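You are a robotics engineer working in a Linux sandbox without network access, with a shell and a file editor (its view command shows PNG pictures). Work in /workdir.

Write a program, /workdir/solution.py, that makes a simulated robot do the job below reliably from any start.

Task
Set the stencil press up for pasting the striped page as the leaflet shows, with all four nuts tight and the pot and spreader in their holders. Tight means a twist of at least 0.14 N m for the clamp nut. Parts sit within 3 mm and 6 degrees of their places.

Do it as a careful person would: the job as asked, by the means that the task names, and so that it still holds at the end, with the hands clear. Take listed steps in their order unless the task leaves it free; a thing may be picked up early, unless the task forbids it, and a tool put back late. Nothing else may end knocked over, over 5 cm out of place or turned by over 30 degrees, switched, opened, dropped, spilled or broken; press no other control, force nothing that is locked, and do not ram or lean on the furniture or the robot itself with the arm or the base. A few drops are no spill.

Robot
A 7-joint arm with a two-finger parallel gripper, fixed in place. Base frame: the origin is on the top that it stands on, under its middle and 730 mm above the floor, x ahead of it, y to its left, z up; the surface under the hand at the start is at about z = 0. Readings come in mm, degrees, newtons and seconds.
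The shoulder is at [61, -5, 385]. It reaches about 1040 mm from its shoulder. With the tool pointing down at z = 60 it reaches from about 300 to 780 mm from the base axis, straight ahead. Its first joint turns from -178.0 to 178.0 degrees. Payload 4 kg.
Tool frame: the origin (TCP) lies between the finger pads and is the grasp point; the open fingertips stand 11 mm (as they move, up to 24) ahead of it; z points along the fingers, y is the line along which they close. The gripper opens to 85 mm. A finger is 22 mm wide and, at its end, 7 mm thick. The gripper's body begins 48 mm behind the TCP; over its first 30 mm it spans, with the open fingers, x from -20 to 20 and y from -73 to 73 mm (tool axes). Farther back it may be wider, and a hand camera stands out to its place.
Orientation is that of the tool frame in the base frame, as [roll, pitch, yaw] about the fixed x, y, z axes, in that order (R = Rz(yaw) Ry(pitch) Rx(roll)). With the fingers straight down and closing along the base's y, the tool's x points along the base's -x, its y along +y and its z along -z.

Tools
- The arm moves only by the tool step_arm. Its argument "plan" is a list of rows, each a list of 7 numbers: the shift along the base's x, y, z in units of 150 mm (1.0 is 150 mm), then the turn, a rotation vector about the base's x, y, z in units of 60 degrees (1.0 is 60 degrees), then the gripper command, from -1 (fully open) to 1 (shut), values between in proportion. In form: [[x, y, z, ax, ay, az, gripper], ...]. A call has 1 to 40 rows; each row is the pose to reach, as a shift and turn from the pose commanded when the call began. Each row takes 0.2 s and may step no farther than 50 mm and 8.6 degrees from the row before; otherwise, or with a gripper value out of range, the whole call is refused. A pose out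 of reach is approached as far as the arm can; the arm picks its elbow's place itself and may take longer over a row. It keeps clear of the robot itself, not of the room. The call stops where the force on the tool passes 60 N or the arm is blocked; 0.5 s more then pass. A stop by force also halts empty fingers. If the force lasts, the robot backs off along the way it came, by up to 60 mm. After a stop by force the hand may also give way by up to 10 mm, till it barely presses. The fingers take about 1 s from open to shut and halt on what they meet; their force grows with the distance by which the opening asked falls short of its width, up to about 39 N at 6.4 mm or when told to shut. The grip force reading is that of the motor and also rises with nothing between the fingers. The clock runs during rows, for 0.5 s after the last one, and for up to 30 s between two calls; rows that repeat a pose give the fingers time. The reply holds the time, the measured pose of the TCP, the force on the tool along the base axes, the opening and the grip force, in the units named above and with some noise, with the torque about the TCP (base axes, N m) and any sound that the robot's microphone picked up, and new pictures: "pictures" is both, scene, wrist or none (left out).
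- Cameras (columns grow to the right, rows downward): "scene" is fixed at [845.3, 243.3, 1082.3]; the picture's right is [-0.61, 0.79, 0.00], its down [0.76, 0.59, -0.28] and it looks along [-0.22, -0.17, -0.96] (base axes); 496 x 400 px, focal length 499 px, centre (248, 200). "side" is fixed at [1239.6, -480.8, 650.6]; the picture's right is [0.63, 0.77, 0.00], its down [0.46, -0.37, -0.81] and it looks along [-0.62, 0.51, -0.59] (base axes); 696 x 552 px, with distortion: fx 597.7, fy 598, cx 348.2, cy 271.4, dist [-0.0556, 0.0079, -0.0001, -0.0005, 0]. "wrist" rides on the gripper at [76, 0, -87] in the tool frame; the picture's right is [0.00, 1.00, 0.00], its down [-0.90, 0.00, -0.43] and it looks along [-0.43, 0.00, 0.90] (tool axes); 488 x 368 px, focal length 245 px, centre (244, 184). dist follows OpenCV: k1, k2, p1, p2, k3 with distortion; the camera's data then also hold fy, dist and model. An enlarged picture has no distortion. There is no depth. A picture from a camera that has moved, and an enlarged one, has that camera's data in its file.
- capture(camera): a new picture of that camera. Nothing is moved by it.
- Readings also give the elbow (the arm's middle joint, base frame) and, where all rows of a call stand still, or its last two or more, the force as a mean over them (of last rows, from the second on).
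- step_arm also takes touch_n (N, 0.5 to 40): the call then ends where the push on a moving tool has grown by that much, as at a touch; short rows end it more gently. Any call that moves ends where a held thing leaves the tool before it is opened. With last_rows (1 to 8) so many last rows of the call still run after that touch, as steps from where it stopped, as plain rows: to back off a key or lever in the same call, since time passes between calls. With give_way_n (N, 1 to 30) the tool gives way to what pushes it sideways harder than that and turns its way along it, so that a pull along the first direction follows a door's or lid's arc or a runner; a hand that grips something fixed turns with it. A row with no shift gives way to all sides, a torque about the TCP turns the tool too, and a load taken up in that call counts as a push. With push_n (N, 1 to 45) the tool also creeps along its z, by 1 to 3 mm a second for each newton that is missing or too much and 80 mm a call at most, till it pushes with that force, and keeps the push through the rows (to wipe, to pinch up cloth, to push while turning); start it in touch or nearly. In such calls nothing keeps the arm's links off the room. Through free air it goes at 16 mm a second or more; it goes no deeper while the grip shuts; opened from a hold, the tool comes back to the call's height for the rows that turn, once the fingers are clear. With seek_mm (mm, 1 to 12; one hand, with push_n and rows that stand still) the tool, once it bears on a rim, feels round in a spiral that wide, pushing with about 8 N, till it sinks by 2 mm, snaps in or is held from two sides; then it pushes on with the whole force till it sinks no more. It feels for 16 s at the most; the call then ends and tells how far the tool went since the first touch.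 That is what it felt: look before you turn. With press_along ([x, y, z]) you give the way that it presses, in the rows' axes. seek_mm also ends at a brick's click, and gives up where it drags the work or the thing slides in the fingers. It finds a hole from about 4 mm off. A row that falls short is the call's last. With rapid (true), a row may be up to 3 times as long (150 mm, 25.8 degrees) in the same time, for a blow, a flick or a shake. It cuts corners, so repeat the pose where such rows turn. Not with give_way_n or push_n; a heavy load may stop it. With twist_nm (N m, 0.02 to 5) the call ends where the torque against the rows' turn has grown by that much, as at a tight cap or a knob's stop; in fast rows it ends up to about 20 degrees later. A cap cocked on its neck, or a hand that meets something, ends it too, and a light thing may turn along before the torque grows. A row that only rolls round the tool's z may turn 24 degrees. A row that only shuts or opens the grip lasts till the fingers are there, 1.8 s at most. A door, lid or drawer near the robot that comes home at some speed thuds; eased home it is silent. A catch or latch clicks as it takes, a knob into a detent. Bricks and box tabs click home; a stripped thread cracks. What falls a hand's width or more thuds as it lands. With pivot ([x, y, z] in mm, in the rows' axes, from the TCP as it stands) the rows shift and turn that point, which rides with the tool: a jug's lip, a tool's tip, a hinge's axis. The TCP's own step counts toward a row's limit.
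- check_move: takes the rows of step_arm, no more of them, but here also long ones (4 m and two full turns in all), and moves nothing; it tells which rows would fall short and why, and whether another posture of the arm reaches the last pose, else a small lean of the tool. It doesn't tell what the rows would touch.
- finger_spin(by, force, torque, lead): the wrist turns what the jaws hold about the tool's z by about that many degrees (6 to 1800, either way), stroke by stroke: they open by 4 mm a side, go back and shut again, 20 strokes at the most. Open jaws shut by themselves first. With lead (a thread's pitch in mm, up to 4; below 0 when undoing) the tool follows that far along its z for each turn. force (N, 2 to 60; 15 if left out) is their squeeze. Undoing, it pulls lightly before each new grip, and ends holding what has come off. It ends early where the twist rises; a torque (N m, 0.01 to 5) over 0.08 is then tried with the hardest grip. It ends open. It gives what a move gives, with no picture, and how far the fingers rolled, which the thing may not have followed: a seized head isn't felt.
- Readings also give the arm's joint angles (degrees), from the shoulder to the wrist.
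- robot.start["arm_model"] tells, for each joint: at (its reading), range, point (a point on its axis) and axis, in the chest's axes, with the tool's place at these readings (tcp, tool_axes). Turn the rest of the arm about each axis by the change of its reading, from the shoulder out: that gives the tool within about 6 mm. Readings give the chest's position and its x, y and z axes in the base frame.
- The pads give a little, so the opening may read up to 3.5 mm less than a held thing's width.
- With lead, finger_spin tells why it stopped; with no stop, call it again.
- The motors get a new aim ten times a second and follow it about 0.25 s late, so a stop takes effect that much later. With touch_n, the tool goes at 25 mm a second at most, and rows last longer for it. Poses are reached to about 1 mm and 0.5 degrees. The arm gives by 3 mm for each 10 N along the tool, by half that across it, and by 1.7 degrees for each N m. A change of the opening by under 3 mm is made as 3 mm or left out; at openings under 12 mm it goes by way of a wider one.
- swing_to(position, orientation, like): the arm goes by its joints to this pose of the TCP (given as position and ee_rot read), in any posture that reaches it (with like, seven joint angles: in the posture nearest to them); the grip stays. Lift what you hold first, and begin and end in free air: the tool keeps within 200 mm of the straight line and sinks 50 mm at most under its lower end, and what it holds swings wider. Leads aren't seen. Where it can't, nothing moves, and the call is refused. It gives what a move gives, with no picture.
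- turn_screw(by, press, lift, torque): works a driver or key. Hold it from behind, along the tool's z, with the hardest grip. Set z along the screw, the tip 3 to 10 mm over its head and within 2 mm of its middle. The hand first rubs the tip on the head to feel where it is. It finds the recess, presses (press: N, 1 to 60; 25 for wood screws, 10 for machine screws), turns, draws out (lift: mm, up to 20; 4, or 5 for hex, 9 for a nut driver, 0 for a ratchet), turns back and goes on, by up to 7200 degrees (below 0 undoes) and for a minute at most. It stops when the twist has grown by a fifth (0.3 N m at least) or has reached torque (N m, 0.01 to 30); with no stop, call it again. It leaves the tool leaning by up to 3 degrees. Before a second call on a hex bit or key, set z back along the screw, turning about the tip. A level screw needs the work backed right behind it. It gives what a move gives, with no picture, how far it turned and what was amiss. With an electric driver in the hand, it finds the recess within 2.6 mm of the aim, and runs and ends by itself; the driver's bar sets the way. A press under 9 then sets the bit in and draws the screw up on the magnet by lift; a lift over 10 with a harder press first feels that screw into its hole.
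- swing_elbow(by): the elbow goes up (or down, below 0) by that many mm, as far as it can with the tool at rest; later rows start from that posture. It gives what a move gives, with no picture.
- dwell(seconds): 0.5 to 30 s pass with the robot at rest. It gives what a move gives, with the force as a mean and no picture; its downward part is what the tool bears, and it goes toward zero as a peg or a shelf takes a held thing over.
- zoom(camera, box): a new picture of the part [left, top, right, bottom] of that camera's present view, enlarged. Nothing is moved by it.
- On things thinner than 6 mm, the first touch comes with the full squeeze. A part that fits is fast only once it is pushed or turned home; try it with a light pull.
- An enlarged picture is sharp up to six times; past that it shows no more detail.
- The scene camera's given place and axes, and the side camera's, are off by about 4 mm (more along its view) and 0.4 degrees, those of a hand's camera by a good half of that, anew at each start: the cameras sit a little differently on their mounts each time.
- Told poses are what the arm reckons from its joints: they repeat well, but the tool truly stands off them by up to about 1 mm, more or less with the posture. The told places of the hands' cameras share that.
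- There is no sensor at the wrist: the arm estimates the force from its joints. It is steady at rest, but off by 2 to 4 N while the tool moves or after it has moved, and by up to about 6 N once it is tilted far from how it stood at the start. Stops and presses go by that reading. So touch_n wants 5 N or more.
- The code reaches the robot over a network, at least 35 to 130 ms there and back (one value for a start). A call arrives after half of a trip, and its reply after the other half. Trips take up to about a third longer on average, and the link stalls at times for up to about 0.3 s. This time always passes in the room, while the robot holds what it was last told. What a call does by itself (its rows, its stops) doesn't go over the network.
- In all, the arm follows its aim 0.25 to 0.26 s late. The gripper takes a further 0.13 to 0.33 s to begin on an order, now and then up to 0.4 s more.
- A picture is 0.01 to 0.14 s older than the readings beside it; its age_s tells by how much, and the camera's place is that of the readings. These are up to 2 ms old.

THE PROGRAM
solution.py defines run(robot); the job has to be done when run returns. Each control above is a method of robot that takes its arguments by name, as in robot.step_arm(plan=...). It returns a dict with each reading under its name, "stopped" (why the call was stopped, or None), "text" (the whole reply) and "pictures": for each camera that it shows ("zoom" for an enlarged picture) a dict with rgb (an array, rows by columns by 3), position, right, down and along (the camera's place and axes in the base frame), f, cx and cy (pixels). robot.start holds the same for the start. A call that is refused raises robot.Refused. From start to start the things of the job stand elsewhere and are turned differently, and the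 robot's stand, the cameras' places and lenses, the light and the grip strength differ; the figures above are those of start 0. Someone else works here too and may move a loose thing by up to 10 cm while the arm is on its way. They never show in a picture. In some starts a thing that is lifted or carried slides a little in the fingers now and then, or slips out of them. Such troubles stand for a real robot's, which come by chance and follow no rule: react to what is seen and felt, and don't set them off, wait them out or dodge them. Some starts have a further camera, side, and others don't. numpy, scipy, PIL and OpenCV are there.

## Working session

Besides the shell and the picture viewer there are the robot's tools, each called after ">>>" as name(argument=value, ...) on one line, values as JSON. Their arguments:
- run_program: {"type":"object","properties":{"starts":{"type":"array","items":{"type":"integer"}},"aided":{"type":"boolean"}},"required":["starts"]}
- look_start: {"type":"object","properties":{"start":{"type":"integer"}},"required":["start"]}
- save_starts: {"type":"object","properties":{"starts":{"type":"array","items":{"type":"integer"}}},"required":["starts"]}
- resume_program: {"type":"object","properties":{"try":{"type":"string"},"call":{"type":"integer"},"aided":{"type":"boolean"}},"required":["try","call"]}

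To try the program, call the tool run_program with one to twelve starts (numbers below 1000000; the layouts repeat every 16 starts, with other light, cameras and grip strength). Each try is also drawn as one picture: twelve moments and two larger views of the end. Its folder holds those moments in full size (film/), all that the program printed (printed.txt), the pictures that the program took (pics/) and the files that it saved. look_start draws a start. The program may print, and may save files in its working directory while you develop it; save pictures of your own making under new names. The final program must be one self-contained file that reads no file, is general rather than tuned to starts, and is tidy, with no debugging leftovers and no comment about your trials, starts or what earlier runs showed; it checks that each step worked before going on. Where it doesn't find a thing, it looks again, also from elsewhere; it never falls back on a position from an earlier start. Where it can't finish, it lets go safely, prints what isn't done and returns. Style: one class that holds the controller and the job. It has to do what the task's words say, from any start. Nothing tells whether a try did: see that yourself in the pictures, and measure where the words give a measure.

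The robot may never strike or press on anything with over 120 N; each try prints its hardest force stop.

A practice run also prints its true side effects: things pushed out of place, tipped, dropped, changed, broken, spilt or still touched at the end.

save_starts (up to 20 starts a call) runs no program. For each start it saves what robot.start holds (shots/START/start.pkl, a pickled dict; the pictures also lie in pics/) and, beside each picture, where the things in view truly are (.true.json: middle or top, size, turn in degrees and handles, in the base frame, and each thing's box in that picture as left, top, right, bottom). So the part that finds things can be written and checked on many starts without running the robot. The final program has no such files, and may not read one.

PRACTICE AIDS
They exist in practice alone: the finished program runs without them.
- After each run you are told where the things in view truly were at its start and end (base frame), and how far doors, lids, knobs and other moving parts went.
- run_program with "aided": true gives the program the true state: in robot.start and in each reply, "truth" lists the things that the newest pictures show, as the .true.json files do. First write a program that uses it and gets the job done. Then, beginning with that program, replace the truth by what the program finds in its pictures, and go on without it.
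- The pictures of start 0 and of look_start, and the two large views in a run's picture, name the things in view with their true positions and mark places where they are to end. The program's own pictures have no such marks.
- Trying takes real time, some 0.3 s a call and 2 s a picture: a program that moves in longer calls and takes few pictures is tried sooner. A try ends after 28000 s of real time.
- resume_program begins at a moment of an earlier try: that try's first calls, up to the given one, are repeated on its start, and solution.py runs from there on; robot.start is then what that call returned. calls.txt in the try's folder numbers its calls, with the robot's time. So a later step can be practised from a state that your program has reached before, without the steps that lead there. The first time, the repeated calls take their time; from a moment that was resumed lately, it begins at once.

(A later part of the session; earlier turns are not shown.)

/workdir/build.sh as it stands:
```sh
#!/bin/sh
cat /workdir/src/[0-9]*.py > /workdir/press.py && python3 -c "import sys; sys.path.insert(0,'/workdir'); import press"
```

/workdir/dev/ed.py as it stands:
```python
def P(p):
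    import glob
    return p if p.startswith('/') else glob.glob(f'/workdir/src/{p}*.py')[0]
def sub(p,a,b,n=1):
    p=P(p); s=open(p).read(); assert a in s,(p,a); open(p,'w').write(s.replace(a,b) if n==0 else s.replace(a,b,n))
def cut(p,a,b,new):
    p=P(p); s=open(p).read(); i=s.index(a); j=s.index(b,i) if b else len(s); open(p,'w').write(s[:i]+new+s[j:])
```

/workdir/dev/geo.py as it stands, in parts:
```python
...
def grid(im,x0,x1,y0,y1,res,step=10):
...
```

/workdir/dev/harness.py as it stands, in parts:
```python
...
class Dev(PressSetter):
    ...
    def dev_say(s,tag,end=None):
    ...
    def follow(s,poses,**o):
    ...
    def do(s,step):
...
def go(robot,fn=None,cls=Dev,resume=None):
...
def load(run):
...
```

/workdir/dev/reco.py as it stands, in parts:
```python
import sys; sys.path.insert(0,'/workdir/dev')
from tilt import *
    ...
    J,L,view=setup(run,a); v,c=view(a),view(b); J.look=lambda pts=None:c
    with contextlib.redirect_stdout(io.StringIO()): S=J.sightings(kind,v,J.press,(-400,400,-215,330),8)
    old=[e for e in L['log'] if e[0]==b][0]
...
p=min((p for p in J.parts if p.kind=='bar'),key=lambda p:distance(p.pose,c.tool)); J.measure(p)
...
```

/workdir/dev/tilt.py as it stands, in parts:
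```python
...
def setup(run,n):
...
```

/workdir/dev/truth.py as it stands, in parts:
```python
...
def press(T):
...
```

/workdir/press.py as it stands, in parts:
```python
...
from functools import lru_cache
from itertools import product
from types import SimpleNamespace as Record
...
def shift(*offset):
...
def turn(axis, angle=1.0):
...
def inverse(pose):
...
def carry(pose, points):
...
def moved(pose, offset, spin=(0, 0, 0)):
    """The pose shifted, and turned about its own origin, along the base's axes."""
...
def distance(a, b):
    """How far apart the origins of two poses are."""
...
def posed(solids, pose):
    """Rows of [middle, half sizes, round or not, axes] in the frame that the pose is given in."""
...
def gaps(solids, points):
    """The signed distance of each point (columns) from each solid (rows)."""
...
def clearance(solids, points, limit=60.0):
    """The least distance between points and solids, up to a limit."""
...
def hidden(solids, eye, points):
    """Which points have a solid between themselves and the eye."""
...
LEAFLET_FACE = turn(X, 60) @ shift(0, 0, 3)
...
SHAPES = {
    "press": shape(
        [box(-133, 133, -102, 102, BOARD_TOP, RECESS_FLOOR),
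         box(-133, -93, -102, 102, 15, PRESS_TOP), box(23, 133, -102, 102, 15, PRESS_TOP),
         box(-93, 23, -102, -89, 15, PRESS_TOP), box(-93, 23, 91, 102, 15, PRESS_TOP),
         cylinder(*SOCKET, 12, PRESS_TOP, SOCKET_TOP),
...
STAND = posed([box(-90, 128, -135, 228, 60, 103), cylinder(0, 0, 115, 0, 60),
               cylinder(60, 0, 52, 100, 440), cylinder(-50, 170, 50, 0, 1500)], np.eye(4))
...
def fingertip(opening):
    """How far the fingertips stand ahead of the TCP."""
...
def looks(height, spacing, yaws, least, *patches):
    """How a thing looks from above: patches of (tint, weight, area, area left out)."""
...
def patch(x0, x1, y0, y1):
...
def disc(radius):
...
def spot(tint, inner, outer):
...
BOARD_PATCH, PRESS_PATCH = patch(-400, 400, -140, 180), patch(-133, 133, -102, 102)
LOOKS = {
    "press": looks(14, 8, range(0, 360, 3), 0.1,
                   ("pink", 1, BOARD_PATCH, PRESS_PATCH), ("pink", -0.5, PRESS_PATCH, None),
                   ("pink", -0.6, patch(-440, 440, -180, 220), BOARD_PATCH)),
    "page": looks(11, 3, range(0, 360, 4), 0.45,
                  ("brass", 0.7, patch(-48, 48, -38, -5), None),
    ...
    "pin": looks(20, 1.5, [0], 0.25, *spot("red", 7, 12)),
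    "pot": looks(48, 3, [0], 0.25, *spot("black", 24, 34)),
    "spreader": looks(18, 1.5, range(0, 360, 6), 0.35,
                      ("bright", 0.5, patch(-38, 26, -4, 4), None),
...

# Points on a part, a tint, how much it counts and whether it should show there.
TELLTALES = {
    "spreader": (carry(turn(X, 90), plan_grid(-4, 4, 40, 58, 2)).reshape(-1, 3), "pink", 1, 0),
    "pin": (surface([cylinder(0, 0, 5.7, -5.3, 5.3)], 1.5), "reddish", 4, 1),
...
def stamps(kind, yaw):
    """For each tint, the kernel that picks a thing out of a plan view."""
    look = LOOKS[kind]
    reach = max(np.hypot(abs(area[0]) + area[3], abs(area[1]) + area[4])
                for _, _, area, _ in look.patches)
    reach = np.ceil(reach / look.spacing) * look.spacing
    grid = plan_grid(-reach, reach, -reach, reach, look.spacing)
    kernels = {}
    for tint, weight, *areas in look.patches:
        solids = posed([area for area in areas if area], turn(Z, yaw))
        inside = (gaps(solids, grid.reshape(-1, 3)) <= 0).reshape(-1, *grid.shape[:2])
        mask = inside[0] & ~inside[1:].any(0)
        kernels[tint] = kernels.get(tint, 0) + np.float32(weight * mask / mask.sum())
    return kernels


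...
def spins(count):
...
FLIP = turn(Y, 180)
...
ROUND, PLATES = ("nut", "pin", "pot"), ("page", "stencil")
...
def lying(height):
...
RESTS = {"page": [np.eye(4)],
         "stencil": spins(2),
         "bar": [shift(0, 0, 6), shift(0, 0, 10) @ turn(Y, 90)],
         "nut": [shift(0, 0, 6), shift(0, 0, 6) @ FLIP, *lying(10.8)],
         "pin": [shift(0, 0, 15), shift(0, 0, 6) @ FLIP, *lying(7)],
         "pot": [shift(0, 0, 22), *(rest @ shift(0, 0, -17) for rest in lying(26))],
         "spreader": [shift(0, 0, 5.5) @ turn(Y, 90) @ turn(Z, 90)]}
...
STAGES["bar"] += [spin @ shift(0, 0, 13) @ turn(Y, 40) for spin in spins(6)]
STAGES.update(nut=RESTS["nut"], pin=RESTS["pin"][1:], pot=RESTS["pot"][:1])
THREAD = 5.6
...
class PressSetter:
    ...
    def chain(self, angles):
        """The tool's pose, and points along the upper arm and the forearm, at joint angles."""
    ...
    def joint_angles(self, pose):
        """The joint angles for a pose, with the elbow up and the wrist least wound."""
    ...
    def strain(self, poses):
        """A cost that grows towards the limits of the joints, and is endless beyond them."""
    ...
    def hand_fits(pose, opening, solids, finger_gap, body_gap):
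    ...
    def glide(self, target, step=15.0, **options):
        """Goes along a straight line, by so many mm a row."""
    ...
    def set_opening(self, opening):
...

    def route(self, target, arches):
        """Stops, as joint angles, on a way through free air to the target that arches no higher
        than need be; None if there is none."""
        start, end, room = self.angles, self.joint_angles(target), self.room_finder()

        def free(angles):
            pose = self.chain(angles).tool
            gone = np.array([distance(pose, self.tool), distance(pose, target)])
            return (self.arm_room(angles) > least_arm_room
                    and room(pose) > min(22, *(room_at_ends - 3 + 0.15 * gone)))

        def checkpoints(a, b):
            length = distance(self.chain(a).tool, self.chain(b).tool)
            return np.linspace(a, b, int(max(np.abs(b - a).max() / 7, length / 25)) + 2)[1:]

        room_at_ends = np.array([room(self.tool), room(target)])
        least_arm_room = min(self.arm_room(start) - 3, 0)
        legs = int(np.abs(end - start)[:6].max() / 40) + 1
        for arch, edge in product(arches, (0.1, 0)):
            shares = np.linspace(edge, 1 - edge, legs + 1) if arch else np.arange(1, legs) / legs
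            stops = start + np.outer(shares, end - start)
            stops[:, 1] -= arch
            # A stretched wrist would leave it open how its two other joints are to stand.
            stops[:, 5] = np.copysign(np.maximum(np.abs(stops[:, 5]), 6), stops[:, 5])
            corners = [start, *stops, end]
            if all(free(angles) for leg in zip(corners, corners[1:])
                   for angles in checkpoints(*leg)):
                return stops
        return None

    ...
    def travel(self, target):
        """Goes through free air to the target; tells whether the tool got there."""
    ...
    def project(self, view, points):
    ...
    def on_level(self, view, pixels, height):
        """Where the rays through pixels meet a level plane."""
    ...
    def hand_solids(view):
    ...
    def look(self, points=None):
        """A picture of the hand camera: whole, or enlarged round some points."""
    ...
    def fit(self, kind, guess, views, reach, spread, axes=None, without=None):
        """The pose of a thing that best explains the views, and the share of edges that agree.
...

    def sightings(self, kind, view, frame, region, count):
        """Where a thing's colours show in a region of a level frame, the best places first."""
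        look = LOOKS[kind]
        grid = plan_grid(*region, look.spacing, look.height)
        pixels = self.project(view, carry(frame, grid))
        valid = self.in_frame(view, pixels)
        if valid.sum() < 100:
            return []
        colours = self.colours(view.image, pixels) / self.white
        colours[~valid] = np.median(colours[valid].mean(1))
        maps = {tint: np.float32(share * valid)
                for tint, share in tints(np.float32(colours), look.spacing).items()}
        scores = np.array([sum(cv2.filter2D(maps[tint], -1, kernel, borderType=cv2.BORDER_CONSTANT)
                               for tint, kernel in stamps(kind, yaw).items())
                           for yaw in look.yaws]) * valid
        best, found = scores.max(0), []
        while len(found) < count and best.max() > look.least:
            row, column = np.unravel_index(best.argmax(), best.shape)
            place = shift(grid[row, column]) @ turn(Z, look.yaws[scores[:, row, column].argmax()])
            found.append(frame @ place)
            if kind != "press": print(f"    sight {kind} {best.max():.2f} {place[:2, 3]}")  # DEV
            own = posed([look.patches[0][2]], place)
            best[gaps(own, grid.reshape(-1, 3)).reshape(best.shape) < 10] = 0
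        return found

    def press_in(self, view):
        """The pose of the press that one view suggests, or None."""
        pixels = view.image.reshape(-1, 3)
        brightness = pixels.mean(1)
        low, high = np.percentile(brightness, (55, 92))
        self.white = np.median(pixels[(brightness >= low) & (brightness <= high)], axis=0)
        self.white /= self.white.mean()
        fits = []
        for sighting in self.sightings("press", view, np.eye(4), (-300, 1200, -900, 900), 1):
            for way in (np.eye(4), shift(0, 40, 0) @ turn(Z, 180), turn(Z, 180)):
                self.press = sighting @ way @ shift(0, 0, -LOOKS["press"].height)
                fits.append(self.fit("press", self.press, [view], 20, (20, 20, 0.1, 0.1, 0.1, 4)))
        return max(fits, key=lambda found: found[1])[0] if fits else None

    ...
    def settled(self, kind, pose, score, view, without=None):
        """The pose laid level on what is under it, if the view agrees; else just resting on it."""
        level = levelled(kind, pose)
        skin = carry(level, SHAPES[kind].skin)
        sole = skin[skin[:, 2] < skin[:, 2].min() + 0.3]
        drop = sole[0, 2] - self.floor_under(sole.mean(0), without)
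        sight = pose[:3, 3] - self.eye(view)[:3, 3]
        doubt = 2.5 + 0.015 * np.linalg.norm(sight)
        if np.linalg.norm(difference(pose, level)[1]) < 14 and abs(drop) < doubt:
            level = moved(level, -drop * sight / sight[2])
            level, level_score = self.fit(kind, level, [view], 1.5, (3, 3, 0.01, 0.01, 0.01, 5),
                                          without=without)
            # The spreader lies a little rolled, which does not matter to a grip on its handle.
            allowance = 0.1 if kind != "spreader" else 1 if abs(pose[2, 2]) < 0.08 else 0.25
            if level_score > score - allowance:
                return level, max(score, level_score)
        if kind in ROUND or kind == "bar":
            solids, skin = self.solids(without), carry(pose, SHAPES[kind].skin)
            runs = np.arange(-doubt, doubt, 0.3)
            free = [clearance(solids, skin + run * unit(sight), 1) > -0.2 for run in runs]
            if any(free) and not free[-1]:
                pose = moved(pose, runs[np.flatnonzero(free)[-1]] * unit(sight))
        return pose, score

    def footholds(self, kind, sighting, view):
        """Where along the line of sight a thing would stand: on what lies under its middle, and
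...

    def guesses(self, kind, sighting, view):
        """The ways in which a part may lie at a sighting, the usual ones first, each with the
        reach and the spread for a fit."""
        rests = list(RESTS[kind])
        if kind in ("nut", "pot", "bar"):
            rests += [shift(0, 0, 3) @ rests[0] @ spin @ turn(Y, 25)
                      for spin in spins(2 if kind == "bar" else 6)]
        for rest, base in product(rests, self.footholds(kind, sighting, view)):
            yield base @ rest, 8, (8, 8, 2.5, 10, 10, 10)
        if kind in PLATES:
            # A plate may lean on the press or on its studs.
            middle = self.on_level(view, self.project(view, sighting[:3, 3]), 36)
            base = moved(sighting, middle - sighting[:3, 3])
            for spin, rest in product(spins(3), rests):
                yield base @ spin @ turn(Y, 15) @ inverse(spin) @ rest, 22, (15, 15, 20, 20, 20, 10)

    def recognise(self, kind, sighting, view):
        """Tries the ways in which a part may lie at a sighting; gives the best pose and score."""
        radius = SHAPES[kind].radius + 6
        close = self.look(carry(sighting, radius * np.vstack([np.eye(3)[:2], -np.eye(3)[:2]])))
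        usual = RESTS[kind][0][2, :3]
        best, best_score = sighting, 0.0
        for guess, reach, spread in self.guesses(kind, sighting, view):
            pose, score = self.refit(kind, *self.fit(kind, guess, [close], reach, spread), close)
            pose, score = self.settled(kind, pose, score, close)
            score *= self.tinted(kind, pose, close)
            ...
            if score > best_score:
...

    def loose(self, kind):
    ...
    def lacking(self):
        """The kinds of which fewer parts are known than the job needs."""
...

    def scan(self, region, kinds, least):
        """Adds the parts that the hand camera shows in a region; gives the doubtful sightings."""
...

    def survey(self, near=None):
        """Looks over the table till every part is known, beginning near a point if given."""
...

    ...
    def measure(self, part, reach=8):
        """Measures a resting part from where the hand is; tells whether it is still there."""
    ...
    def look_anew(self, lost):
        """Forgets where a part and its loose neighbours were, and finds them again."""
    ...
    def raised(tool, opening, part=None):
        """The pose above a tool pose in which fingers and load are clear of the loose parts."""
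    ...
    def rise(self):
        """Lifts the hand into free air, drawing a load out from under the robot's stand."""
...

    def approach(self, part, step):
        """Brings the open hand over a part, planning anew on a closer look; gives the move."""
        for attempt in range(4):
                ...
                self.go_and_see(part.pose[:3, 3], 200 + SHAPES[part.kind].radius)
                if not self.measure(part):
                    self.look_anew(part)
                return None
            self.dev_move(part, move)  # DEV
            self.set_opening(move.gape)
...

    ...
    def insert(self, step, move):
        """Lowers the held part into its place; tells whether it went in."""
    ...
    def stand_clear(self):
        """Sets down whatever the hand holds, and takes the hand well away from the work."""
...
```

```bash
cd /workdir && cat > tmp/e.py <<'E'
import sys; sys.path.insert(0,'/workdir/dev')
from ed import *
sub('10','from itertools import product','from itertools import islice, product')
cut('40','    def sightings(','        look = LOOKS[kind]','''    def sightings(self, kind, view, frame, region):
        """Where a thing's colours show in a region of a level frame, the best places first."""
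''')
sub('40','''        if valid.sum() < 100:
            return []
''','''        if valid.sum() < 100:
            return
''')
sub('40','''        best, found = scores.max(0), []
        while len(found) < count and best.max() > look.least:
''','''        best = scores.max(0)
        while best.max() > look.least:
''')
sub('40','''            found.append(frame @ place)
            if kind != "press": print(f"    sight {kind} {best.max():.2f} {place[:2, 3]}")  # DEV
''','''            self.strength = best.max()  # DEV
            yield frame @ place
''')
sub('40','''            best[gaps(own, grid.reshape(-1, 3)).reshape(best.shape) < 10] = 0
        return found
''','''            best[gaps(own, grid.reshape(-1, 3)).reshape(best.shape) < 10] = 0
''')
sub('40','''        for sighting in self.sightings("press", view, np.eye(4), (-300, 1200, -900, 900), 1):
''','''        for sighting in islice(self.sightings("press", view, np.eye(4), (-300, 1200, -900, 900)), 1):
''')
cut('40','    def scan(','    def survey(','''    def explained(self, kind, sighting, view):
        """Whether what shows at a sighting is the robot, the leaflet or a part that is known."""
        eye, point = self.eye(view)[:3, 3], sighting[None, :3, 3]
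        screens = np.vstack([self.hand_solids(view), STAND,
                             posed(SHAPES["leaflet"].solids, self.leaflet @ LEAFLET_FACE)])
        beyond = self.on_level(view, self.project(view, point), 0)
        known = [posed(SHAPES[part.kind].solids, part.pose) for part in self.parts
                 if part.kind == kind or (part.kind in ROUND and kind in ROUND)]
        return (hidden(screens, eye, point)[0]
                or any(hidden(solids, eye, beyond)[0] for solids in known))

    def scan(self, region, kinds, least):
        """Adds the parts that the hand camera shows in a region; gives the doubtful sightings."""
        view, doubts = self.look(), []
        for kind in kinds:
            fresh = (sighting for sighting in self.sightings(kind, view, self.press, region)
                     if not self.explained(kind, sighting, view))
            for sighting in islice(fresh, 7):
                if kind not in self.lacking():
                    break
                print(f"    sight {kind} {self.strength:.2f} {carry(inverse(self.press), sighting[:3, 3])[:2]}")  # DEV
                pose, score = self.recognise(kind, sighting, view)
                if any(distance(pose, part.pose) < 12 for part in self.parts if part.kind == kind):
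                    continue
                if score > least:
                    self.parts.append(Record(kind=kind, pose=pose, failures=0))
                elif score > 0.43:
                    doubts.append(Record(kind=kind, pose=pose, score=score))
        return doubts

''')
sub('15','''    "pot": looks(48, 3, [0], 0.25, *spot("black", 24, 34)),
''','''    "pot": looks(44, 3, [0], 0.2, *spot("black", 24, 34),
                 ("pink", -0.6, disc(21), None), ("pink", 0.6, disc(44), disc(36))),
''')
E
python3 tmp/e.py; ./build.sh; sed -i 's/J.sightings(kind,v,J.press,(-400,400,-215,330),8)/list(islice(J.sightings(kind,v,J.press,(-400,400,-215,330)),8))/' dev/tilt.py dev/reco.py
cat > dev/rank.py <<'E'
"""rank of the true place among the sightings"""
import sys; sys.path.insert(0,'/workdir/dev')
from tilt import *
import glob,os
def cases(kind):
    out=[]
    if kind=='pot': out=[('028_start66',285,(193,-4)),('028_start66',294,(193,-4)),('028_start75',165,(192,-62)),('028_start75',168,(192,-62)),('028_start76',192,(203,-47)),('028_start76',194,(203,-47))]
    else: out=[('026_start69',n,(147,-33)) for n in (152,157,166)]+[('028_start82',n,(66,-88)) for n in (190,)]+[('028_start66',294,(255,3)),('028_start75',165,(242,12))]
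    for d in sorted(glob.glob('/workdir/runs/025_*')):
        r=os.path.basename(d); J,L,view=load(r); e=[e for e in L['log'] if e[1]==kind and e[3]>.72][0]
        n=max(k for k in range(e[0]) if abs(L['views'][k]['focal']-L['views'][2]['focal'])<1 and L['views'][k]['on_hand'])
        out.append((r,n,tuple((inverse(J.press)@e[2])[:2,3])))
    return out
def run(kind,C):
    res=[]
    for J,v,xy in C:
        x=(J.on_level(v,v.centre,8)); x=carry(inverse(J.press),x)[0]
        S=[(s,J.strength) for s in islice((s for s in J.sightings(kind,v,J.press,(max(x-270,-600),min(x+270,590),-215,330)) if not J.explained(kind,s,v)),14)]
        hit=[i for i,(s,_) in enumerate(S) if np.linalg.norm(carry(inverse(J.press),s[:3,3])[:2]-xy)<(22 if kind=='pot' else 15)]
        res.append(f'{hit[0]}:{S[hit[0]][1]:.2f}/{max([x[1] for i,x in enumerate(S) if i not in hit],default=0):.2f}' if hit else '-')
    print(' '.join(res))
def prep(kind):
    C=[]
    for r,n,xy in cases(kind):
        J,L,view=setup(r,n); J.parts=[p for p in J.parts if p.kind!=kind]; C.append((J,view(n),xy))
    return C
if __name__=='__main__':
    for kind in sys.argv[1:]: run(kind,prep(kind))
E
python3 dev/rank.py pot spreader
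```

```text
0:0.60/0.38 - 0:0.77/0.38 0:0.73/0.37 0:0.76/0.35 0:0.72/0.38 0:1.04/0.38 0:1.54/0.39 0:1.59/0.39 0:1.03/0.37 0:1.29/0.38 0:1.56/0.38 0:1.28/0.38 0:1.30/0.38 0:1.52/0.38 0:1.28/0.38 0:1.02/0.39 0:1.59/0.38
0:0.98/0.98 2:0.98/1.01 1:1.00/1.01 8:0.89/1.00 0:1.01/0.97 1:1.01/1.10 0:1.11/1.06 0:1.07/0.98 1:1.04/1.06 0:1.08/0.99 0:1.03/1.01 0:1.06/1.00 0:1.07/1.02 0:1.04/1.03 1:1.02/1.02 1:1.02/1.03 0:1.05/1.00 0:1.05/0.98
```

```bash
cd /workdir && cat > tmp/t.py <<'E'
import sys; sys.path.insert(0,'/workdir/dev')
from rank import *
C=prep('spreader')
H,B=patch(-38,26,-4,4),patch(38,62,-7,7)
def L(b,pb,ph,least=.2):
    return looks(18,1.5,range(0,360,6),least,("bright",.5*b,H,None),("bright",.5*b,B,None),("bright",-.4*b,patch(-50,74,-18,18),patch(-42,66,-9,9)),
     ("pink",ph,H,None),("pink",-ph,patch(-38,26,-16,16),patch(-40,28,-8,8)),("pink",-pb,B,None),("pink",pb,patch(38,74,-19,19),patch(36,67,-12,12)))
for a in ((1,.6,.6),(1,1,1),(.5,.6,.6),(0.3,.7,.7)):
    LOOKS['spreader']=L(*a); stamps.cache_clear(); print(a); run('spreader',C)
E
python3 tmp/t.py
```

```text
(1, 0.6, 0.6)
1:1.26/1.27 1:1.26/1.31 1:1.27/1.30 0:1.52/1.29 0:1.34/1.32 1:1.37/1.39 0:1.47/1.30 0:1.43/1.27 0:1.40/1.36 0:1.44/1.21 0:1.40/1.26 0:1.42/1.31 0:1.43/1.35 0:1.41/1.27 0:1.38/1.30 0:1.38/1.29 0:1.41/1.24 0:1.41/1.30
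(1, 1, 1)
1:1.71/1.72 11:1.32/1.74 5:1.41/1.72 0:2.14/1.76 0:1.76/1.73 0:1.80/1.79 0:1.91/1.72 0:1.88/1.73 0:1.85/1.81 0:1.88/1.62 0:1.85/1.72 0:1.86/1.75 0:1.88/1.80 0:1.86/1.71 0:1.82/1.76 0:1.82/1.73 0:1.85/1.69 0:1.85/1.75
(0.5, 0.6, 0.6)
1:0.97/0.98 11:0.73/0.99 6:0.77/0.98 0:1.22/1.00 0:0.99/0.97 0:1.01/0.99 0:1.07/0.97 0:1.05/0.98 0:1.04/1.02 0:1.05/0.93 0:1.04/0.97 0:1.04/0.99 0:1.05/1.01 0:1.04/0.97 0:1.02/0.99 0:1.02/0.98 0:1.03/0.96 0:1.04/0.99
(0.3, 0.7, 0.7)
0:0.98/0.98 - 7:0.70/1.00 0:1.26/1.00 1:0.96/0.98 1:0.98/0.98 0:1.02/0.98 0:1.01/0.99 0:1.00/1.00 0:1.01/0.94 0:1.00/0.98 0:1.00/0.98 0:1.02/1.00 0:1.01/0.97 1:0.99/0.99 0:0.99/0.99 0:0.99/0.96 0:1.00/0.98
```

```bash
cd /workdir && cat > tmp/e.py <<'E'
import sys; sys.path.insert(0,'/workdir/dev')
from ed import *
cut('15','    "spreader": looks(18','}\n\n# Points on a part','''    "spreader": looks(18, 1.5, range(0, 360, 6), 0.6,
                      ("bright", 0.5, HANDLE_PATCH, None), ("bright", 0.5, BLADE_PATCH, None),
                      ("bright", -0.4, patch(-50, 74, -18, 18), patch(-42, 66, -9, 9)),
                      ("pink", 0.6, HANDLE_PATCH, None), ("pink", -0.6, BLADE_PATCH, None),
                      ("pink", -0.6, patch(-38, 26, -16, 16), patch(-40, 28, -8, 8)),
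                      ("pink", 0.6, patch(38, 74, -19, 19), patch(36, 67, -12, 12))),
''')
sub('15','''LOOKS = {''','''HANDLE_PATCH, BLADE_PATCH = patch(-38, 26, -4, 4), patch(38, 62, -7, 7)
LOOKS = {''')
sub('17','''"pot": [shift(0, 0, 22), *(rest @ shift(0, 0, -17) for rest in lying(26))],''','''"pot": [shift(0, 0, 22), shift(0, 0, 22) @ FLIP, *lying(26)],''')
sub('17','''STAGES.update(nut=RESTS["nut"], pin=RESTS["pin"][1:], pot=RESTS["pot"][:1])''','''STAGES.update(nut=RESTS["nut"], pin=RESTS["pin"][1:], pot=RESTS["pot"])''')
cut('40','    def guesses(','    def recognise(','''    def guesses(self, kind, sighting, view):
        """The ways in which a part may lie at a sighting, the usual ones first, each with the
        reach and the spread for a fit. A part may also lean on the press or on its studs."""
        rests = list(RESTS[kind])
        if kind in ("nut", "pot", "bar"):
            rests += [shift(0, 0, 3) @ rests[0] @ spin @ turn(Y, 25)
                      for spin in spins(2 if kind == "bar" else 6)]
        for rest, base in product(rests, self.footholds(kind, sighting, view)):
            yield base @ rest, 13 if kind == "pot" else 8, (8, 8, 2.5, 10, 10, 10)
        middle = self.on_level(view, self.project(view, sighting[:3, 3]), 32)
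        base = moved(sighting, middle - sighting[:3, 3])
        if kind in PLATES:
            for spin, rest in product(spins(3), rests):
                yield base @ spin @ turn(Y, 15) @ inverse(spin) @ rest, 22, (15, 15, 20, 20, 20, 10)
        elif kind not in ROUND:
            for tilt in (18, -18):
                guess = base @ turn(X if kind == "bar" else Y, tilt) @ rests[0]
                yield guess, 10, (8, 8, 6, 10, 10, 10)

''')
sub('40','''        if kind in ROUND or kind == "bar":
            solids, skin''','''        if kind not in PLATES:
            solids, skin''')
E
python3 tmp/e.py; ./build.sh; cat > tmp/t.py <<'E'
import sys; sys.path.insert(0,'/workdir/dev')
from rank import *
for kind in ('pot','spreader'):
  for J,v,xy in prep(kind)[:9]:
    J.look=lambda pts=None:v
    S=[s for s in islice((s for s in J.sightings(kind,v,J.press,(-100,400,-215,330)) if not J.explained(kind,s,v)),7) if np.linalg.norm(carry(inverse(J.press),s[:3,3])[:2]-xy)<25]
    if not S: print('none'); continue
    t=time.time(); p,sc=J.recognise(kind,S[0],v); part=Record(kind=kind,pose=p,failures=0); J.parts.append(part); J.tool=v.tool; J.angles=J.joint_angles(v.tool); t1=time.time()-t
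    from sim import chain
    print('       ',round(t1,1),chain(J,part,[s for s in J.steps if s.kind==kind][0]),round(time.time()-t,1))
E
python3 tmp/t.py
```

```text
  [285] pot 0.52 [194.96   3.26  33.97] z[ 0.01  1.   -0.  ] yaw 179.6
        0.9 ['G6(50>40,d0.0)'] 2.1
  [294] pot 0.42 [206.35 -10.78  33.57] z[0.17 0.18 0.97] yaw 116.6
        0.8 ['G0(14>0,d0.0)'] 1.6
  [165] pot 0.88 [192.68 -62.52  33.57] z[ 0.15 -0.99  0.  ] yaw 8.5
        0.5 ['S10(5>0,d0.0)', 'G6(50>40,d0.0)'] 4.6
  [168] pot 0.86 [192.94 -62.58  33.9 ] z[ 0.14 -0.99  0.  ] yaw 7.5
        0.5 ['S10(0>0,d0.0)', 'G6(50>40,d0.0)'] 4.3
  [192] pot 0.86 [202.29 -47.62  33.88] z[ 0.75 -0.67  0.  ] yaw -131.8
        0.2 ['S10(5>0,d0.0)', 'G6(50>40,d0.0)'] 5.4
  [194] pot 0.86 [202.37 -47.69  33.96] z[ 0.75 -0.66  0.  ] yaw -131.6
        0.8 ['S10(2>0,d0.0)', 'G6(50>40,d0.0)'] 5.1
  [6] pot 0.87 [ 269.01 -155.36   27.59] z[-0.01 -0.24  0.97] yaw -1.6
        0.1 ['G0(14>0,d0.0)'] 0.6
  [6] pot 0.92 [209.89 -87.76  30.01] z[-0.  0.  1.] yaw 5.8
        0.0 ['G0(0>0,d0.0)'] 0.6
  [6] pot 0.92 [328.46 -85.41  29.86] z[0. 0. 1.] yaw -0.5
        0.1 ['G3(30>30,d0.0)'] 0.8
  [152] spreader 0.93 [146.2  -33.4   13.66] z[ 0.02  1.   -0.  ] yaw 179.1
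        0.1 ['NONE'] 5.3
  [157] spreader 0.77 [146.43 -32.96  13.66] z[ 0.  1. -0.] yaw 179.9
        0.7 ['NONE'] 2.0
  [166] spreader 0.77 [144.67 -33.22  13.66] z[ 0.05  1.   -0.  ] yaw 177.4
        0.7 ['NONE'] 2.6
  [190] spreader 0.83 [ 67.98 -86.99  34.34] z[-0.65 -0.7  -0.3 ] yaw -44.1
        0.3 ['G12(40>50,d0.0,skew)'] 4.6
  [294] spreader 0.83 [255.7    3.27  22.96] z[ 0.96 -0.01  0.26] yaw 81.4
        0.4 ['S15(0>0,d0.0,skew)', 'G9(50>40,d0.0)'] 7.0
  [165] spreader 0.86 [242.13  11.47  21.32] z[ 0.87 -0.45  0.19] yaw 62.9
        0.1 ['S17(11>0,d0.0)', 'G10(50>40,d0.0)'] 9.7
  [18] spreader 0.93 [240.29   6.9   20.66] z[ 1.  0. -0.] yaw 90.2
        0.1 ['G9(40>50,d0.0)'] 0.5
  [6] spreader 0.93 [239.63   6.07  20.69] z[1. 0. 0.] yaw 90.1
        0.1 ['S15(0>0,d0.0)', 'G9(50>40,d0.0)'] 4.3
  [6] spreader 0.92 [239.38   4.3   20.57] z[ 1.  0. -0.] yaw 90.1
        0.1 ['S16(10>10,d0.0)', 'G10(40>50,d0.0)'] 9.7
```

```bash
cd /workdir && cat > tmp/e.py <<'E'
import sys; sys.path.insert(0,'/workdir/dev')
from ed import *
sub('40','''            rests += [shift(0, 0, 3) @ rests[0] @ spin @ turn(Y, 25)
                      for spin in spins(2 if kind == "bar" else 6)]
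''','''            rests += [shift(0, 0, 3) @ rest @ spin @ turn(Y, 25)
                      for rest in rests[:2 if kind == "pot" else 1]
                      for spin in spins(2 if kind == "bar" else 6)]
''')
sub('20','''    def route(self, target, arches):
''','''    def brought_to(self, angles, point):
        """The joint angles after the shoulder and the elbow alone have taken the TCP to a point."""
        ways = np.eye(7)[[0, 1, 3]]
        for _ in range(4):
            here = self.chain(angles).tool[:3, 3]
            slopes = np.array([self.chain(angles + way).tool[:3, 3] - here for way in ways])
            angles = angles + np.clip(np.linalg.solve(slopes.T, point - here), -15, 15) @ ways
            angles[3] = np.clip(angles[3], 22, 140)
        return angles

    def route(self, target, arches):
''')
sub('20','''        than need be; None if there is none."""
''','''        than need be; None if there is none. A load goes straight, so as to stay over the table."""
''')
sub('20','''        legs = int(np.abs(end - start)[:6].max() / 40) + 1
        for arch, edge in product(arches, (0.1, 0)):
            shares = np.linspace(edge, 1 - edge, legs + 1) if arch else np.arange(1, legs) / legs
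            stops = start + np.outer(shares, end - start)
''','''        manners = (False,) if self.held is None else (True, False)
        for straight, arch, edge in product(manners, arches, (0.1, 0)):
            legs = int(np.abs(end - start)[:6].max() / (28 if straight else 40)) + 1
            shares = np.linspace(edge, 1 - edge, legs + 1) if arch else np.arange(1, legs) / legs
            stops = start + np.outer(shares, end - start)
            for stop, share in zip(stops, shares if straight else ()):
                stop[:] = self.brought_to(stop, (self.tool + share * (target - self.tool))[:3, 3])
''')
sub('60','''                if not self.measure(part):
                    self.look_anew(part)
                return None
''','''                if not self.measure(part) or (part.failures % 2 and self.drag(part)):
                    self.look_anew(part)
                return None
''')
sub('60','''    def approach(self, part, step):
''','''    def drag(self, part):
        """Draws a part away from what hems it in, by a light press of the shut fingers on its top;
        tells whether that was tried."""
        solids, skin = self.solids(part), carry(part.pose, SHAPES[part.kind].skin)
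        walls = solids[solids[:, 2] + solids[:, 5] > skin[:, 2].min() + 2]
        way = max((spin[:3, 0] for spin in spins(16)),
                  key=lambda one: sum(clearance(walls, skin + run * one, 25) for run in (5, 15, 25)))
        near = skin[np.linalg.norm((skin - part.pose[:3, 3])[:, :2], axis=1) < 11]
        tools = shift(*part.pose[:2, 3], near[:, 2].max() + fingertip(0)) @ np.array(spins(24))
        tools = [moved(tool, 2 * way) for tool in tools @ FLIP]
        tools = [tool for tool in tools if np.isfinite(self.strain(tool))
                 and self.hand_fits(moved(tool, 0.5 * Z), 0, solids, 0.8, 5)]
        if not tools:
            return False
        tool = min(tools, key=lambda one: self.strain(one) + 3 * abs(one[:3, 0] @ way))
        self.set_opening(0)
        if not self.travel(self.raised(tool, 0)):
            return False
        self.glide(moved(tool, 6 * Z), 5, touch_n=9)
        self.glide(moved(tool, -5 * Z), 1.2, touch_n=6)
        self.dev_say("drag from", tool)  # DEV
        self.glide(moved(self.commanded, 25 * way), 2, push_n=7)
        self.dev_say("drag to", tool)  # DEV
        self.commanded = self.tool.copy()
        self.rise()
        return True

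    def approach(self, part, step):
''')
E
python3 tmp/e.py; ./build.sh; python3 tmp/t.py | head -4; grep -n "checkpoint\|^==" runs/028_start77/log.txt | head -30; grep -n "checkpoint\|^==" runs/026_start69/log.txt | tail -3; sed -n '/^DROP spr/,$p' runs/026_start69/log.txt | head -3; tail -5 runs/026_start69/calls.txt
```

```text
  [285] pot 0.52 [195.93  -3.3   38.98] z[ 0.35  0.26 -0.9 ] yaw 60.8
        1.1 ['S13(34>30,d0.0)', 'G6(50>40,d0.0)'] 8.2
  [294] pot 0.42 [206.35 -10.78  33.57] z[0.17 0.18 0.97] yaw 116.6
        1.0 ['G0(14>0,d0.0)'] 1.8
86:== page [-35.   1.] t=60.0
87:  checkpoint call 49
125:== pin [-77.  78.] t=118.2
126:  checkpoint call 94
153:== pin [ 7. 78.] t=223.7
154:  checkpoint call 144
169:== stencil [-35. -18.] t=253.5
170:  checkpoint call 168
197:== bar [-111.  -18.] t=319.1
198:  checkpoint call 215
231:== bar [ 41. -18.] t=389.5
232:  checkpoint call 262
250:== nut [-111.   24.] t=424.0
251:  checkpoint call 295
305:== nut [ 41. -60.] t=493.0
306:  checkpoint call 340
333:== nut [41. 24.] t=550.6
334:  checkpoint call 383
349:== nut [-111.  -60.] t=584.0
350:  checkpoint call 411
366:== pot [97. 40.] t=619.0
367:  checkpoint call 441
411:== spreader [ 97. -55.] t=702.3
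412:  checkpoint call 491
318:  checkpoint call 411
375:== spreader [ 97. -55.] t=632.8
376:  checkpoint call 464
DROP spreader [102.87 -61.19 113.33] z[-0.01  0.03  1.  ] yaw -179.9 t 718.0
The spreader slipped out of the fingers.
  ANEW t 721.9
905 1032.9 s zoom
906 1033.1 s zoom
907 1033.3 s zoom
908 1034.8 s step_arm
909 1038.0 s swing_to
```

```bash
cd /workdir && cat > dev/res.sh <<'E'
#!/bin/sh
# res.sh RUN STATE kind[,kind]: solution.py that resumes and does the open steps of these kinds
cat > /workdir/solution.py <<F
import sys; sys.path.insert(0,'/workdir/dev')
from harness import *
def run(robot):
    def fn(J):
        J.commanded=J.tool.copy(); J.held=None
        for s in J.steps:
            if s.part is None and s.kind in "$3".split(','):
                if "$4": J.parts=[p for p in J.parts if p.kind!=s.kind or any(p is x.part for x in J.steps)]; J.survey(carry(J.press,(100,0,0)))
                J.do(s)
        J.stand_clear()
    go(robot,fn,Dev,("$1",$2))
F
E
chmod +x dev/res.sh; dev/res.sh 028_start77 262 bar; for k in 66 75 76 82; do grep "checkpoint" runs/028_start$k/log.txt | tail -1; done; sed -n '/^DROP spr/,$p' runs/028_start82/log.txt | head -3;  grep -n "125[0-9]\.[0-9] s" runs/028_start82/calls.txt | head; grep -n "72[0-9]\.[0-9] s" runs/026_start69/calls.txt | head -4
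```

```text
  checkpoint call 799
  checkpoint call 671
  checkpoint call 820
  checkpoint call 747
DROP spreader [ 98.66 -53.68 106.39] z[-0.01 -0.    1.  ] yaw -0.0 t 1248.5
The spreader slipped out of the fingers.
  ANEW t 1252.1
788:788 1251.0 s step_arm
789:789 1252.1 s step_arm
790:790 1254.3 s step_arm
791:791 1256.9 s swing_to
792:792 1259.5 s swing_to
508:508 720.6 s step_arm
509:509 721.9 s step_arm
510:510 723.9 s step_arm
511:511 726.7 s swing_to
```

>>> resume_program(try="028_start77", call=262)

```text
start 77: the program ran to its end; ended at 560 s after 101 calls; force stops 0; side effects: none; picture: runs/029_start77/film.png
truly, at the start (base frame, mm): mounted striped page middle [699.0, -100.0, 15.0], turned 135.0 degrees; framed leaf stencil middle [237.0, 152.0, 16.0], turned 135.0 degrees; red register pin middle [503.0, -148.0, 19.0], turned 92.0 degrees; clamp bar middle [605.0, -194.0, 14.0], turned -135.0 degrees; red register pin middle [345.0, -62.0, 11.0], turned 22.0 degrees; clamp bar middle [625.0, -348.0, 11.0], turned -143.0 degrees; sealed paste pot middle [363.0, 286.0, 30.0], turned -109.0 degrees; pink paste spreader middle [323.0, 213.0, 21.0], turned -135.0 degrees; clamp nut middle [684.0, -328.0, 14.0], turned 136.0 degrees; clamp nut middle [643.0, -284.0, 14.0], turned 21.0 degrees; clamp nut middle [473.0, -182.0, 14.0], turned -58.0 degrees; clamp nut middle [595.0, -238.0, 14.0], turned 137.0 degrees; press leaflet middle [293.0, -245.0, 133.0], turned 134.0 degrees; stencil press middle [506.0, 39.0, 28.0], turned 135.0 degrees; pink project board middle [491.0, 25.0, 10.0], turned 135.0 degrees
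truly, at the end (base frame, mm): mounted striped page middle [530.0, 14.0, 26.0], turned 135.0 degrees; framed leaf stencil middle [544.0, 26.0, 30.0], turned 135.0 degrees; red register pin middle [505.0, -71.0, 23.0], turned 52.0 degrees; clamp bar middle [489.0, 81.0, 31.0], turned 135.0 degrees; red register pin middle [446.0, -11.0, 23.0], turned 20.0 degrees; clamp bar middle [597.0, -27.0, 31.0], turned -45.0 degrees; sealed paste pot middle [363.0, 286.0, 30.0], turned -109.0 degrees; pink paste spreader middle [323.0, 213.0, 21.0], turned -135.0 degrees; clamp nut middle [684.0, -328.0, 14.0], turned 136.0 degrees; clamp nut middle [643.0, -284.0, 14.0], turned 21.0 degrees; clamp nut middle [473.0, -182.0, 14.0], turned -58.0 degrees; clamp nut middle [595.0, -238.0, 14.0], turned 137.0 degrees; stencil press middle [506.0, 39.0, 28.0], turned 135.0 degrees; pink project board middle [491.0, 25.0, 10.0], turned 135.0 degrees; press leaflet middle [293.0, -245.0, 133.0], turned 134.0 degrees
END t 559.8 {'ANEW': 5, 'slipped': 0, 'leant': 0, 'REFUSED': 0, 'LANDED': 0, 'SWING STOP': 0, 'NOT ARR': 0, 'fell short': 4, 'MOVED': 0, 'gripped': 1, 'sought': 0, 'Stopped': 0, 'Not done': 0} real 163 views 24 done 6
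```

```bash
cd /workdir && cut -c1-220 runs/029_start77/log.txt
```

```text
== bar [ 41. -18.] t=390.8
  checkpoint call 263
  [0] bar 0.93 [-150.29  -20.09   13.98] z[-0.  0.  1.] yaw 176.9
  STOP stopped in row 10: the force on the tool changed [1.2, -1.0, 2.8] [-152.65  -19.97   43.86] z[ 0. -0. -1.] yaw -90.1
  drag from t=408.2 F [1.2, -1.0, 2.8] T [0.24, -0.01, 0.04] op 0.0 gf 20.3 stopped in row 10: the force on the tool off [ 0.16 -0.33 -0.32]
  STOP fell short [1.1, -1.4, 0.5] [-177.18  -19.7    37.86] z[ 0. -0. -1.] yaw -90.1
  drag to t=411.4 F [1.1, -1.4, 0.5] T [0.41, 0.02, -0.1] op 0.0 gf 23.9  off [ 17.36 -17.83  -6.32]
  ANEW t 413.1
    sight bar 0.97 [-150.29  -19.  ]
  [2] bar 0.94 [-150.59  -20.07   13.98] z[-0.  0.  1.] yaw 177.1
  [3] bar 0.93 [-150.46  -20.22   13.98] z[-0.  0.  1.] yaw 177.1
  [4] bar 0.93 [-150.52  -20.21   13.98] z[-0.  0.  1.] yaw 177.1
  STOP stopped in row 10: the force on the tool changed [3.5, -0.1, 2.4] [-153.    -20.46   43.86] z[-0.  0. -1.] yaw -90.3
  drag from t=434.4 F [3.5, -0.1, 2.4] T [0.18, 0.24, -0.11] op 0.0 gf 22.2 stopped in row 10: the force on the tool off [ 0.52 -0.15 -0.32]
  STOP fell short [1.9, 0.6, 2.1] [-176.76  -19.28   37.86] z[ 0.  0. -1.] yaw -90.2
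  drag to t=437.6 F [1.9, 0.6, 2.1] T [-0.12, 0.06, -0.07] op 0.0 gf 22.2  off [ 16.52 -17.75  -6.32]
  ANEW t 439.2
    sight bar 0.96 [-152.52  -21.  ]
  [6] bar 0.95 [-152.24  -20.04   13.98] z[-0.  0.  1.] yaw -2.3
  [7] bar 0.93 [-152.24  -20.16   13.98] z[-0.  0.  1.] yaw -2.4
  [8] bar 0.92 [-152.18  -20.17   13.98] z[-0.  0.  1.] yaw -2.4
  STOP stopped in row 10: the force on the tool changed [1.4, -0.4, 2.5] [-154.56  -20.03   43.76] z[ 0. -0. -1.] yaw -90.2
  drag from t=460.5 F [1.4, -0.4, 2.5] T [0.09, 0.01, 0.0] op 0.0 gf 20.8 stopped in row 10: the force on the tool off [ 0.17 -0.36 -0.42]
  STOP fell short [1.2, -0.7, 2.3] [-179.23  -20.05   35.66] z[ 0. -0. -1.] yaw -90.2
  drag to t=463.7 F [1.2, -0.7, 2.3] T [0.2, 0.1, -0.15] op 0.0 gf 21.4  off [ 17.67 -17.76  -8.52]
  ANEW t 465.4
    sight bar 0.97 [-150.18  -21.  ]
  [10] bar 0.95 [-150.56  -20.15   13.98] z[-0.  0.  1.] yaw -2.4
  [11] bar 0.93 [-150.51  -20.23   13.98] z[-0.  0.  1.] yaw -2.4
  [12] bar 0.92 [-150.5   -20.17   13.98] z[-0.  0.  1.] yaw -2.4
  STOP stopped in row 10: the force on the tool changed [3.0, 0.0, 2.4] [-152.65  -20.25   43.76] z[ 0. -0. -1.] yaw -89.9
  drag from t=486.5 F [3.0, 0.0, 2.4] T [0.08, 0.25, 0.08] op 0.0 gf 20.4 stopped in row 10: the force on the tool off [ 0.17 -0.04 -0.42]
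  STOP fell short [1.4, -0.7, 0.2] [-177.4   -19.77   37.36] z[ 0. -0. -1.] yaw -89.9
  drag to t=489.8 F [1.4, -0.7, 0.2] T [0.17, 0.16, -0.11] op 0.0 gf 23.2  off [ 17.37 -17.84  -6.82]
  ANEW t 491.4
    sight bar 0.97 [-150.5  -21. ]
  [14] bar 0.95 [-151.07  -19.98   13.98] z[-0.  0.  1.] yaw -2.2
  [15] bar 0.92 [-151.23  -20.26   13.98] z[-0.  0.  1.] yaw -2.2
  [16] bar 0.93 [-151.19  -20.34   13.98] z[-0.  0.  1.] yaw -2.2
  STOP stopped in row 10: the force on the tool changed [1.7, 0.1, 2.9] [-153.43  -20.18   43.76] z[ 0. -0. -1.] yaw -90.2
  drag from t=512.8 F [1.7, 0.1, 2.9] T [0.24, 0.35, -0.08] op 0.0 gf 23.2 stopped in row 10: the force on the tool off [ 0.05 -0.28 -0.42]
  drag to t=516.0 F [0.1, 2.3, 7.4] T [-0.04, 0.19, -0.24] op 0.0 gf 23.0  off [ 19.25 -16.58   0.98]
  ANEW t 517.4
    sight bar 0.98 [-167.19  -21.  ]
  [18] bar 0.95 [-166.62  -21.65   13.98] z[-0.  0.  1.] yaw -1.5
MOVE bar t=522.1 cost 0.7 stage False  from tilt 0 post [-6. 62. 76. -0. 42. 50.] to tilt 0 post [ 11.  50. 109.   0.  21.  34.] grip [ 0.   -0.   21.02]
  [19] bar 0.91 [-166.56  -21.57   13.98] z[-0.  0.  1.] yaw -1.5
MOVE bar t=527.4 cost 0.6 stage False  from tilt 0 post [-6. 62. 76. -0. 42. 50.] to tilt 0 post [ 11.  50. 109.   0.  21.  34.] grip [ 0.   -0.   21.02]
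  [20] bar 0.89 [-166.47  -21.63   13.98] z[-0.  0.  1.] yaw -1.6
  gripped t=534.5 F [2.1, -0.7, 2.3] T [0.18, 0.27, -0.03] op 20.0 gf 29.9 
  [21] press 0.91 d [ 0.17  0.05 -0.2 ] [-0.    0.03 -0.05]
  [21] bar 0.91 [ 41.78 -18.3   69.83] z[ 0. -0.  1.] yaw -179.9 inhand d [ 0.16 -0.13  0.1 ] [-0.06 -0.07 -0.12]
  [22] press 0.91 d [ 0.28 -0.1  -0.08] [-0.    0.02 -0.01]
  [22] bar 0.88 [ 41.69 -18.7   57.42] z[ 0. -0.  1.] yaw -179.8 inhand d [-0.   -0.   -0.03] [ 0.   -0.07 -0.03]
  lined up t=545.8 F [3.2, 0.5, 0.9] T [0.01, 0.32, -0.03] op 20.0 gf 29.6  off [-0.27 -0.33 23.3 ]
  lowered t=550.9 F [1.2, 0.3, 3.7] T [0.21, -0.01, -0.03] op 20.0 gf 29.8  off [-0.47 -0.23 -0.2 ]
  [23] press 0.90 d [ 0.19 -0.03 -0.21] [ 0.    0.05 -0.02]
  [23] bar 0.91 [ 41.25 -18.17  30.58] z[0.   0.01 1.  ] yaw 179.8
gauge [ 0.05  0.12 -0.18] [ 0.22 -0.21 -0.18] 0.9070676367806295
```

```bash
cd /workdir && cat > solution.py <<'F'
import sys; sys.path.insert(0,'/workdir/dev')
from harness import *
def run(robot):
    def fn(J):
        J.commanded=J.tool.copy(); part=J.loose('bar')[0]; way=-J.press[:3,0]
        for push,step,yaw in ((8,1,90),(8,2,0),(14,1,90),(5,1,90),(8,4,90),(8,1,0)):
            J.set_opening(0)
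            tool=shift(*part.pose[:2,3],20+fingertip(0))@turn(Z,np.degrees(np.arctan2(way[1],way[0]))+yaw)@FLIP
            tool=min((tool,tool@turn(Z,180)),key=J.strain); tool=moved(tool,2*way)
            J.travel(J.raised(tool,0)); J.glide(moved(tool,6*Z),5,touch_n=9); J.glide(moved(tool,-5*Z),1.2,touch_n=6)
            J.dev_say('touch',tool)
            J.follow([J.commanded]*6,push_n=push); J.commanded=J.tool.copy(); J.dev_say('pressed',tool)
            J.glide(moved(J.commanded,10*way),step,push_n=push); J.dev_say('dragged',tool); J.commanded=J.tool.copy(); J.rise()
            a=part.pose.copy(); J.set_opening(60); J.measure(part,12); print('RESULT',push,step,yaw,(part.pose[:3,3]-a[:3,3])@way)
    go(robot,fn,Dev,("028_start77",262))
F
```

```text
(no output)
```

>>> resume_program(try="028_start77", call=262)

```text
start 77: the program ran to its end; ended at 495 s after 55 calls; force stops 0; side effects: none; picture: runs/030_start77/film.png
truly, at the start (base frame, mm): mounted striped page middle [699.0, -100.0, 15.0], turned 135.0 degrees; framed leaf stencil middle [237.0, 152.0, 16.0], turned 135.0 degrees; red register pin middle [503.0, -148.0, 19.0], turned 92.0 degrees; clamp bar middle [605.0, -194.0, 14.0], turned -135.0 degrees; red register pin middle [345.0, -62.0, 11.0], turned 22.0 degrees; clamp bar middle [625.0, -348.0, 11.0], turned -143.0 degrees; sealed paste pot middle [363.0, 286.0, 30.0], turned -109.0 degrees; pink paste spreader middle [323.0, 213.0, 21.0], turned -135.0 degrees; clamp nut middle [684.0, -328.0, 14.0], turned 136.0 degrees; clamp nut middle [643.0, -284.0, 14.0], turned 21.0 degrees; clamp nut middle [473.0, -182.0, 14.0], turned -58.0 degrees; clamp nut middle [595.0, -238.0, 14.0], turned 137.0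 degrees; press leaflet middle [293.0, -245.0, 133.0], turned 134.0 degrees; stencil press middle [506.0, 39.0, 28.0], turned 135.0 degrees; pink project board middle [491.0, 25.0, 10.0], turned 135.0 degrees
truly, at the end (base frame, mm): mounted striped page middle [530.0, 14.0, 26.0], turned 135.0 degrees; framed leaf stencil middle [543.0, 27.0, 30.0], turned 135.0 degrees; red register pin middle [505.0, -71.0, 23.0], turned 52.0 degrees; clamp bar middle [635.0, -60.0, 14.0], turned 135.0 degrees; red register pin middle [446.0, -11.0, 23.0], turned 20.0 degrees; clamp bar middle [598.0, -27.0, 31.0], turned -45.0 degrees; sealed paste pot middle [363.0, 286.0, 30.0], turned -109.0 degrees; pink paste spreader middle [323.0, 213.0, 21.0], turned -135.0 degrees; clamp nut middle [684.0, -328.0, 14.0], turned 136.0 degrees; clamp nut middle [643.0, -284.0, 14.0], turned 21.0 degrees; clamp nut middle [473.0, -182.0, 14.0], turned -58.0 degrees; clamp nut middle [595.0, -238.0, 14.0], turned 137.0 degrees; stencil press middle [506.0, 39.0, 28.0], turned 135.0 degrees; pink project board middle [492.0, 25.0, 10.0], turned 135.0 degrees; shut purple tin middle [764.0, -410.0, 11.0], turned 147.0 degrees; press leaflet middle [293.0, -245.0, 133.0], turned 134.0 degrees
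END t 494.3 {'ANEW': 0, 'slipped': 0, 'leant': 0, 'REFUSED': 0, 'LANDED': 0, 'SWING STOP': 0, 'NOT ARR': 0, 'fell short': 1, 'MOVED': 0, 'gripped': 0, 'sought': 0, 'Stopped': 0, 'Not done': 0} real 109 views 6 done 5
```

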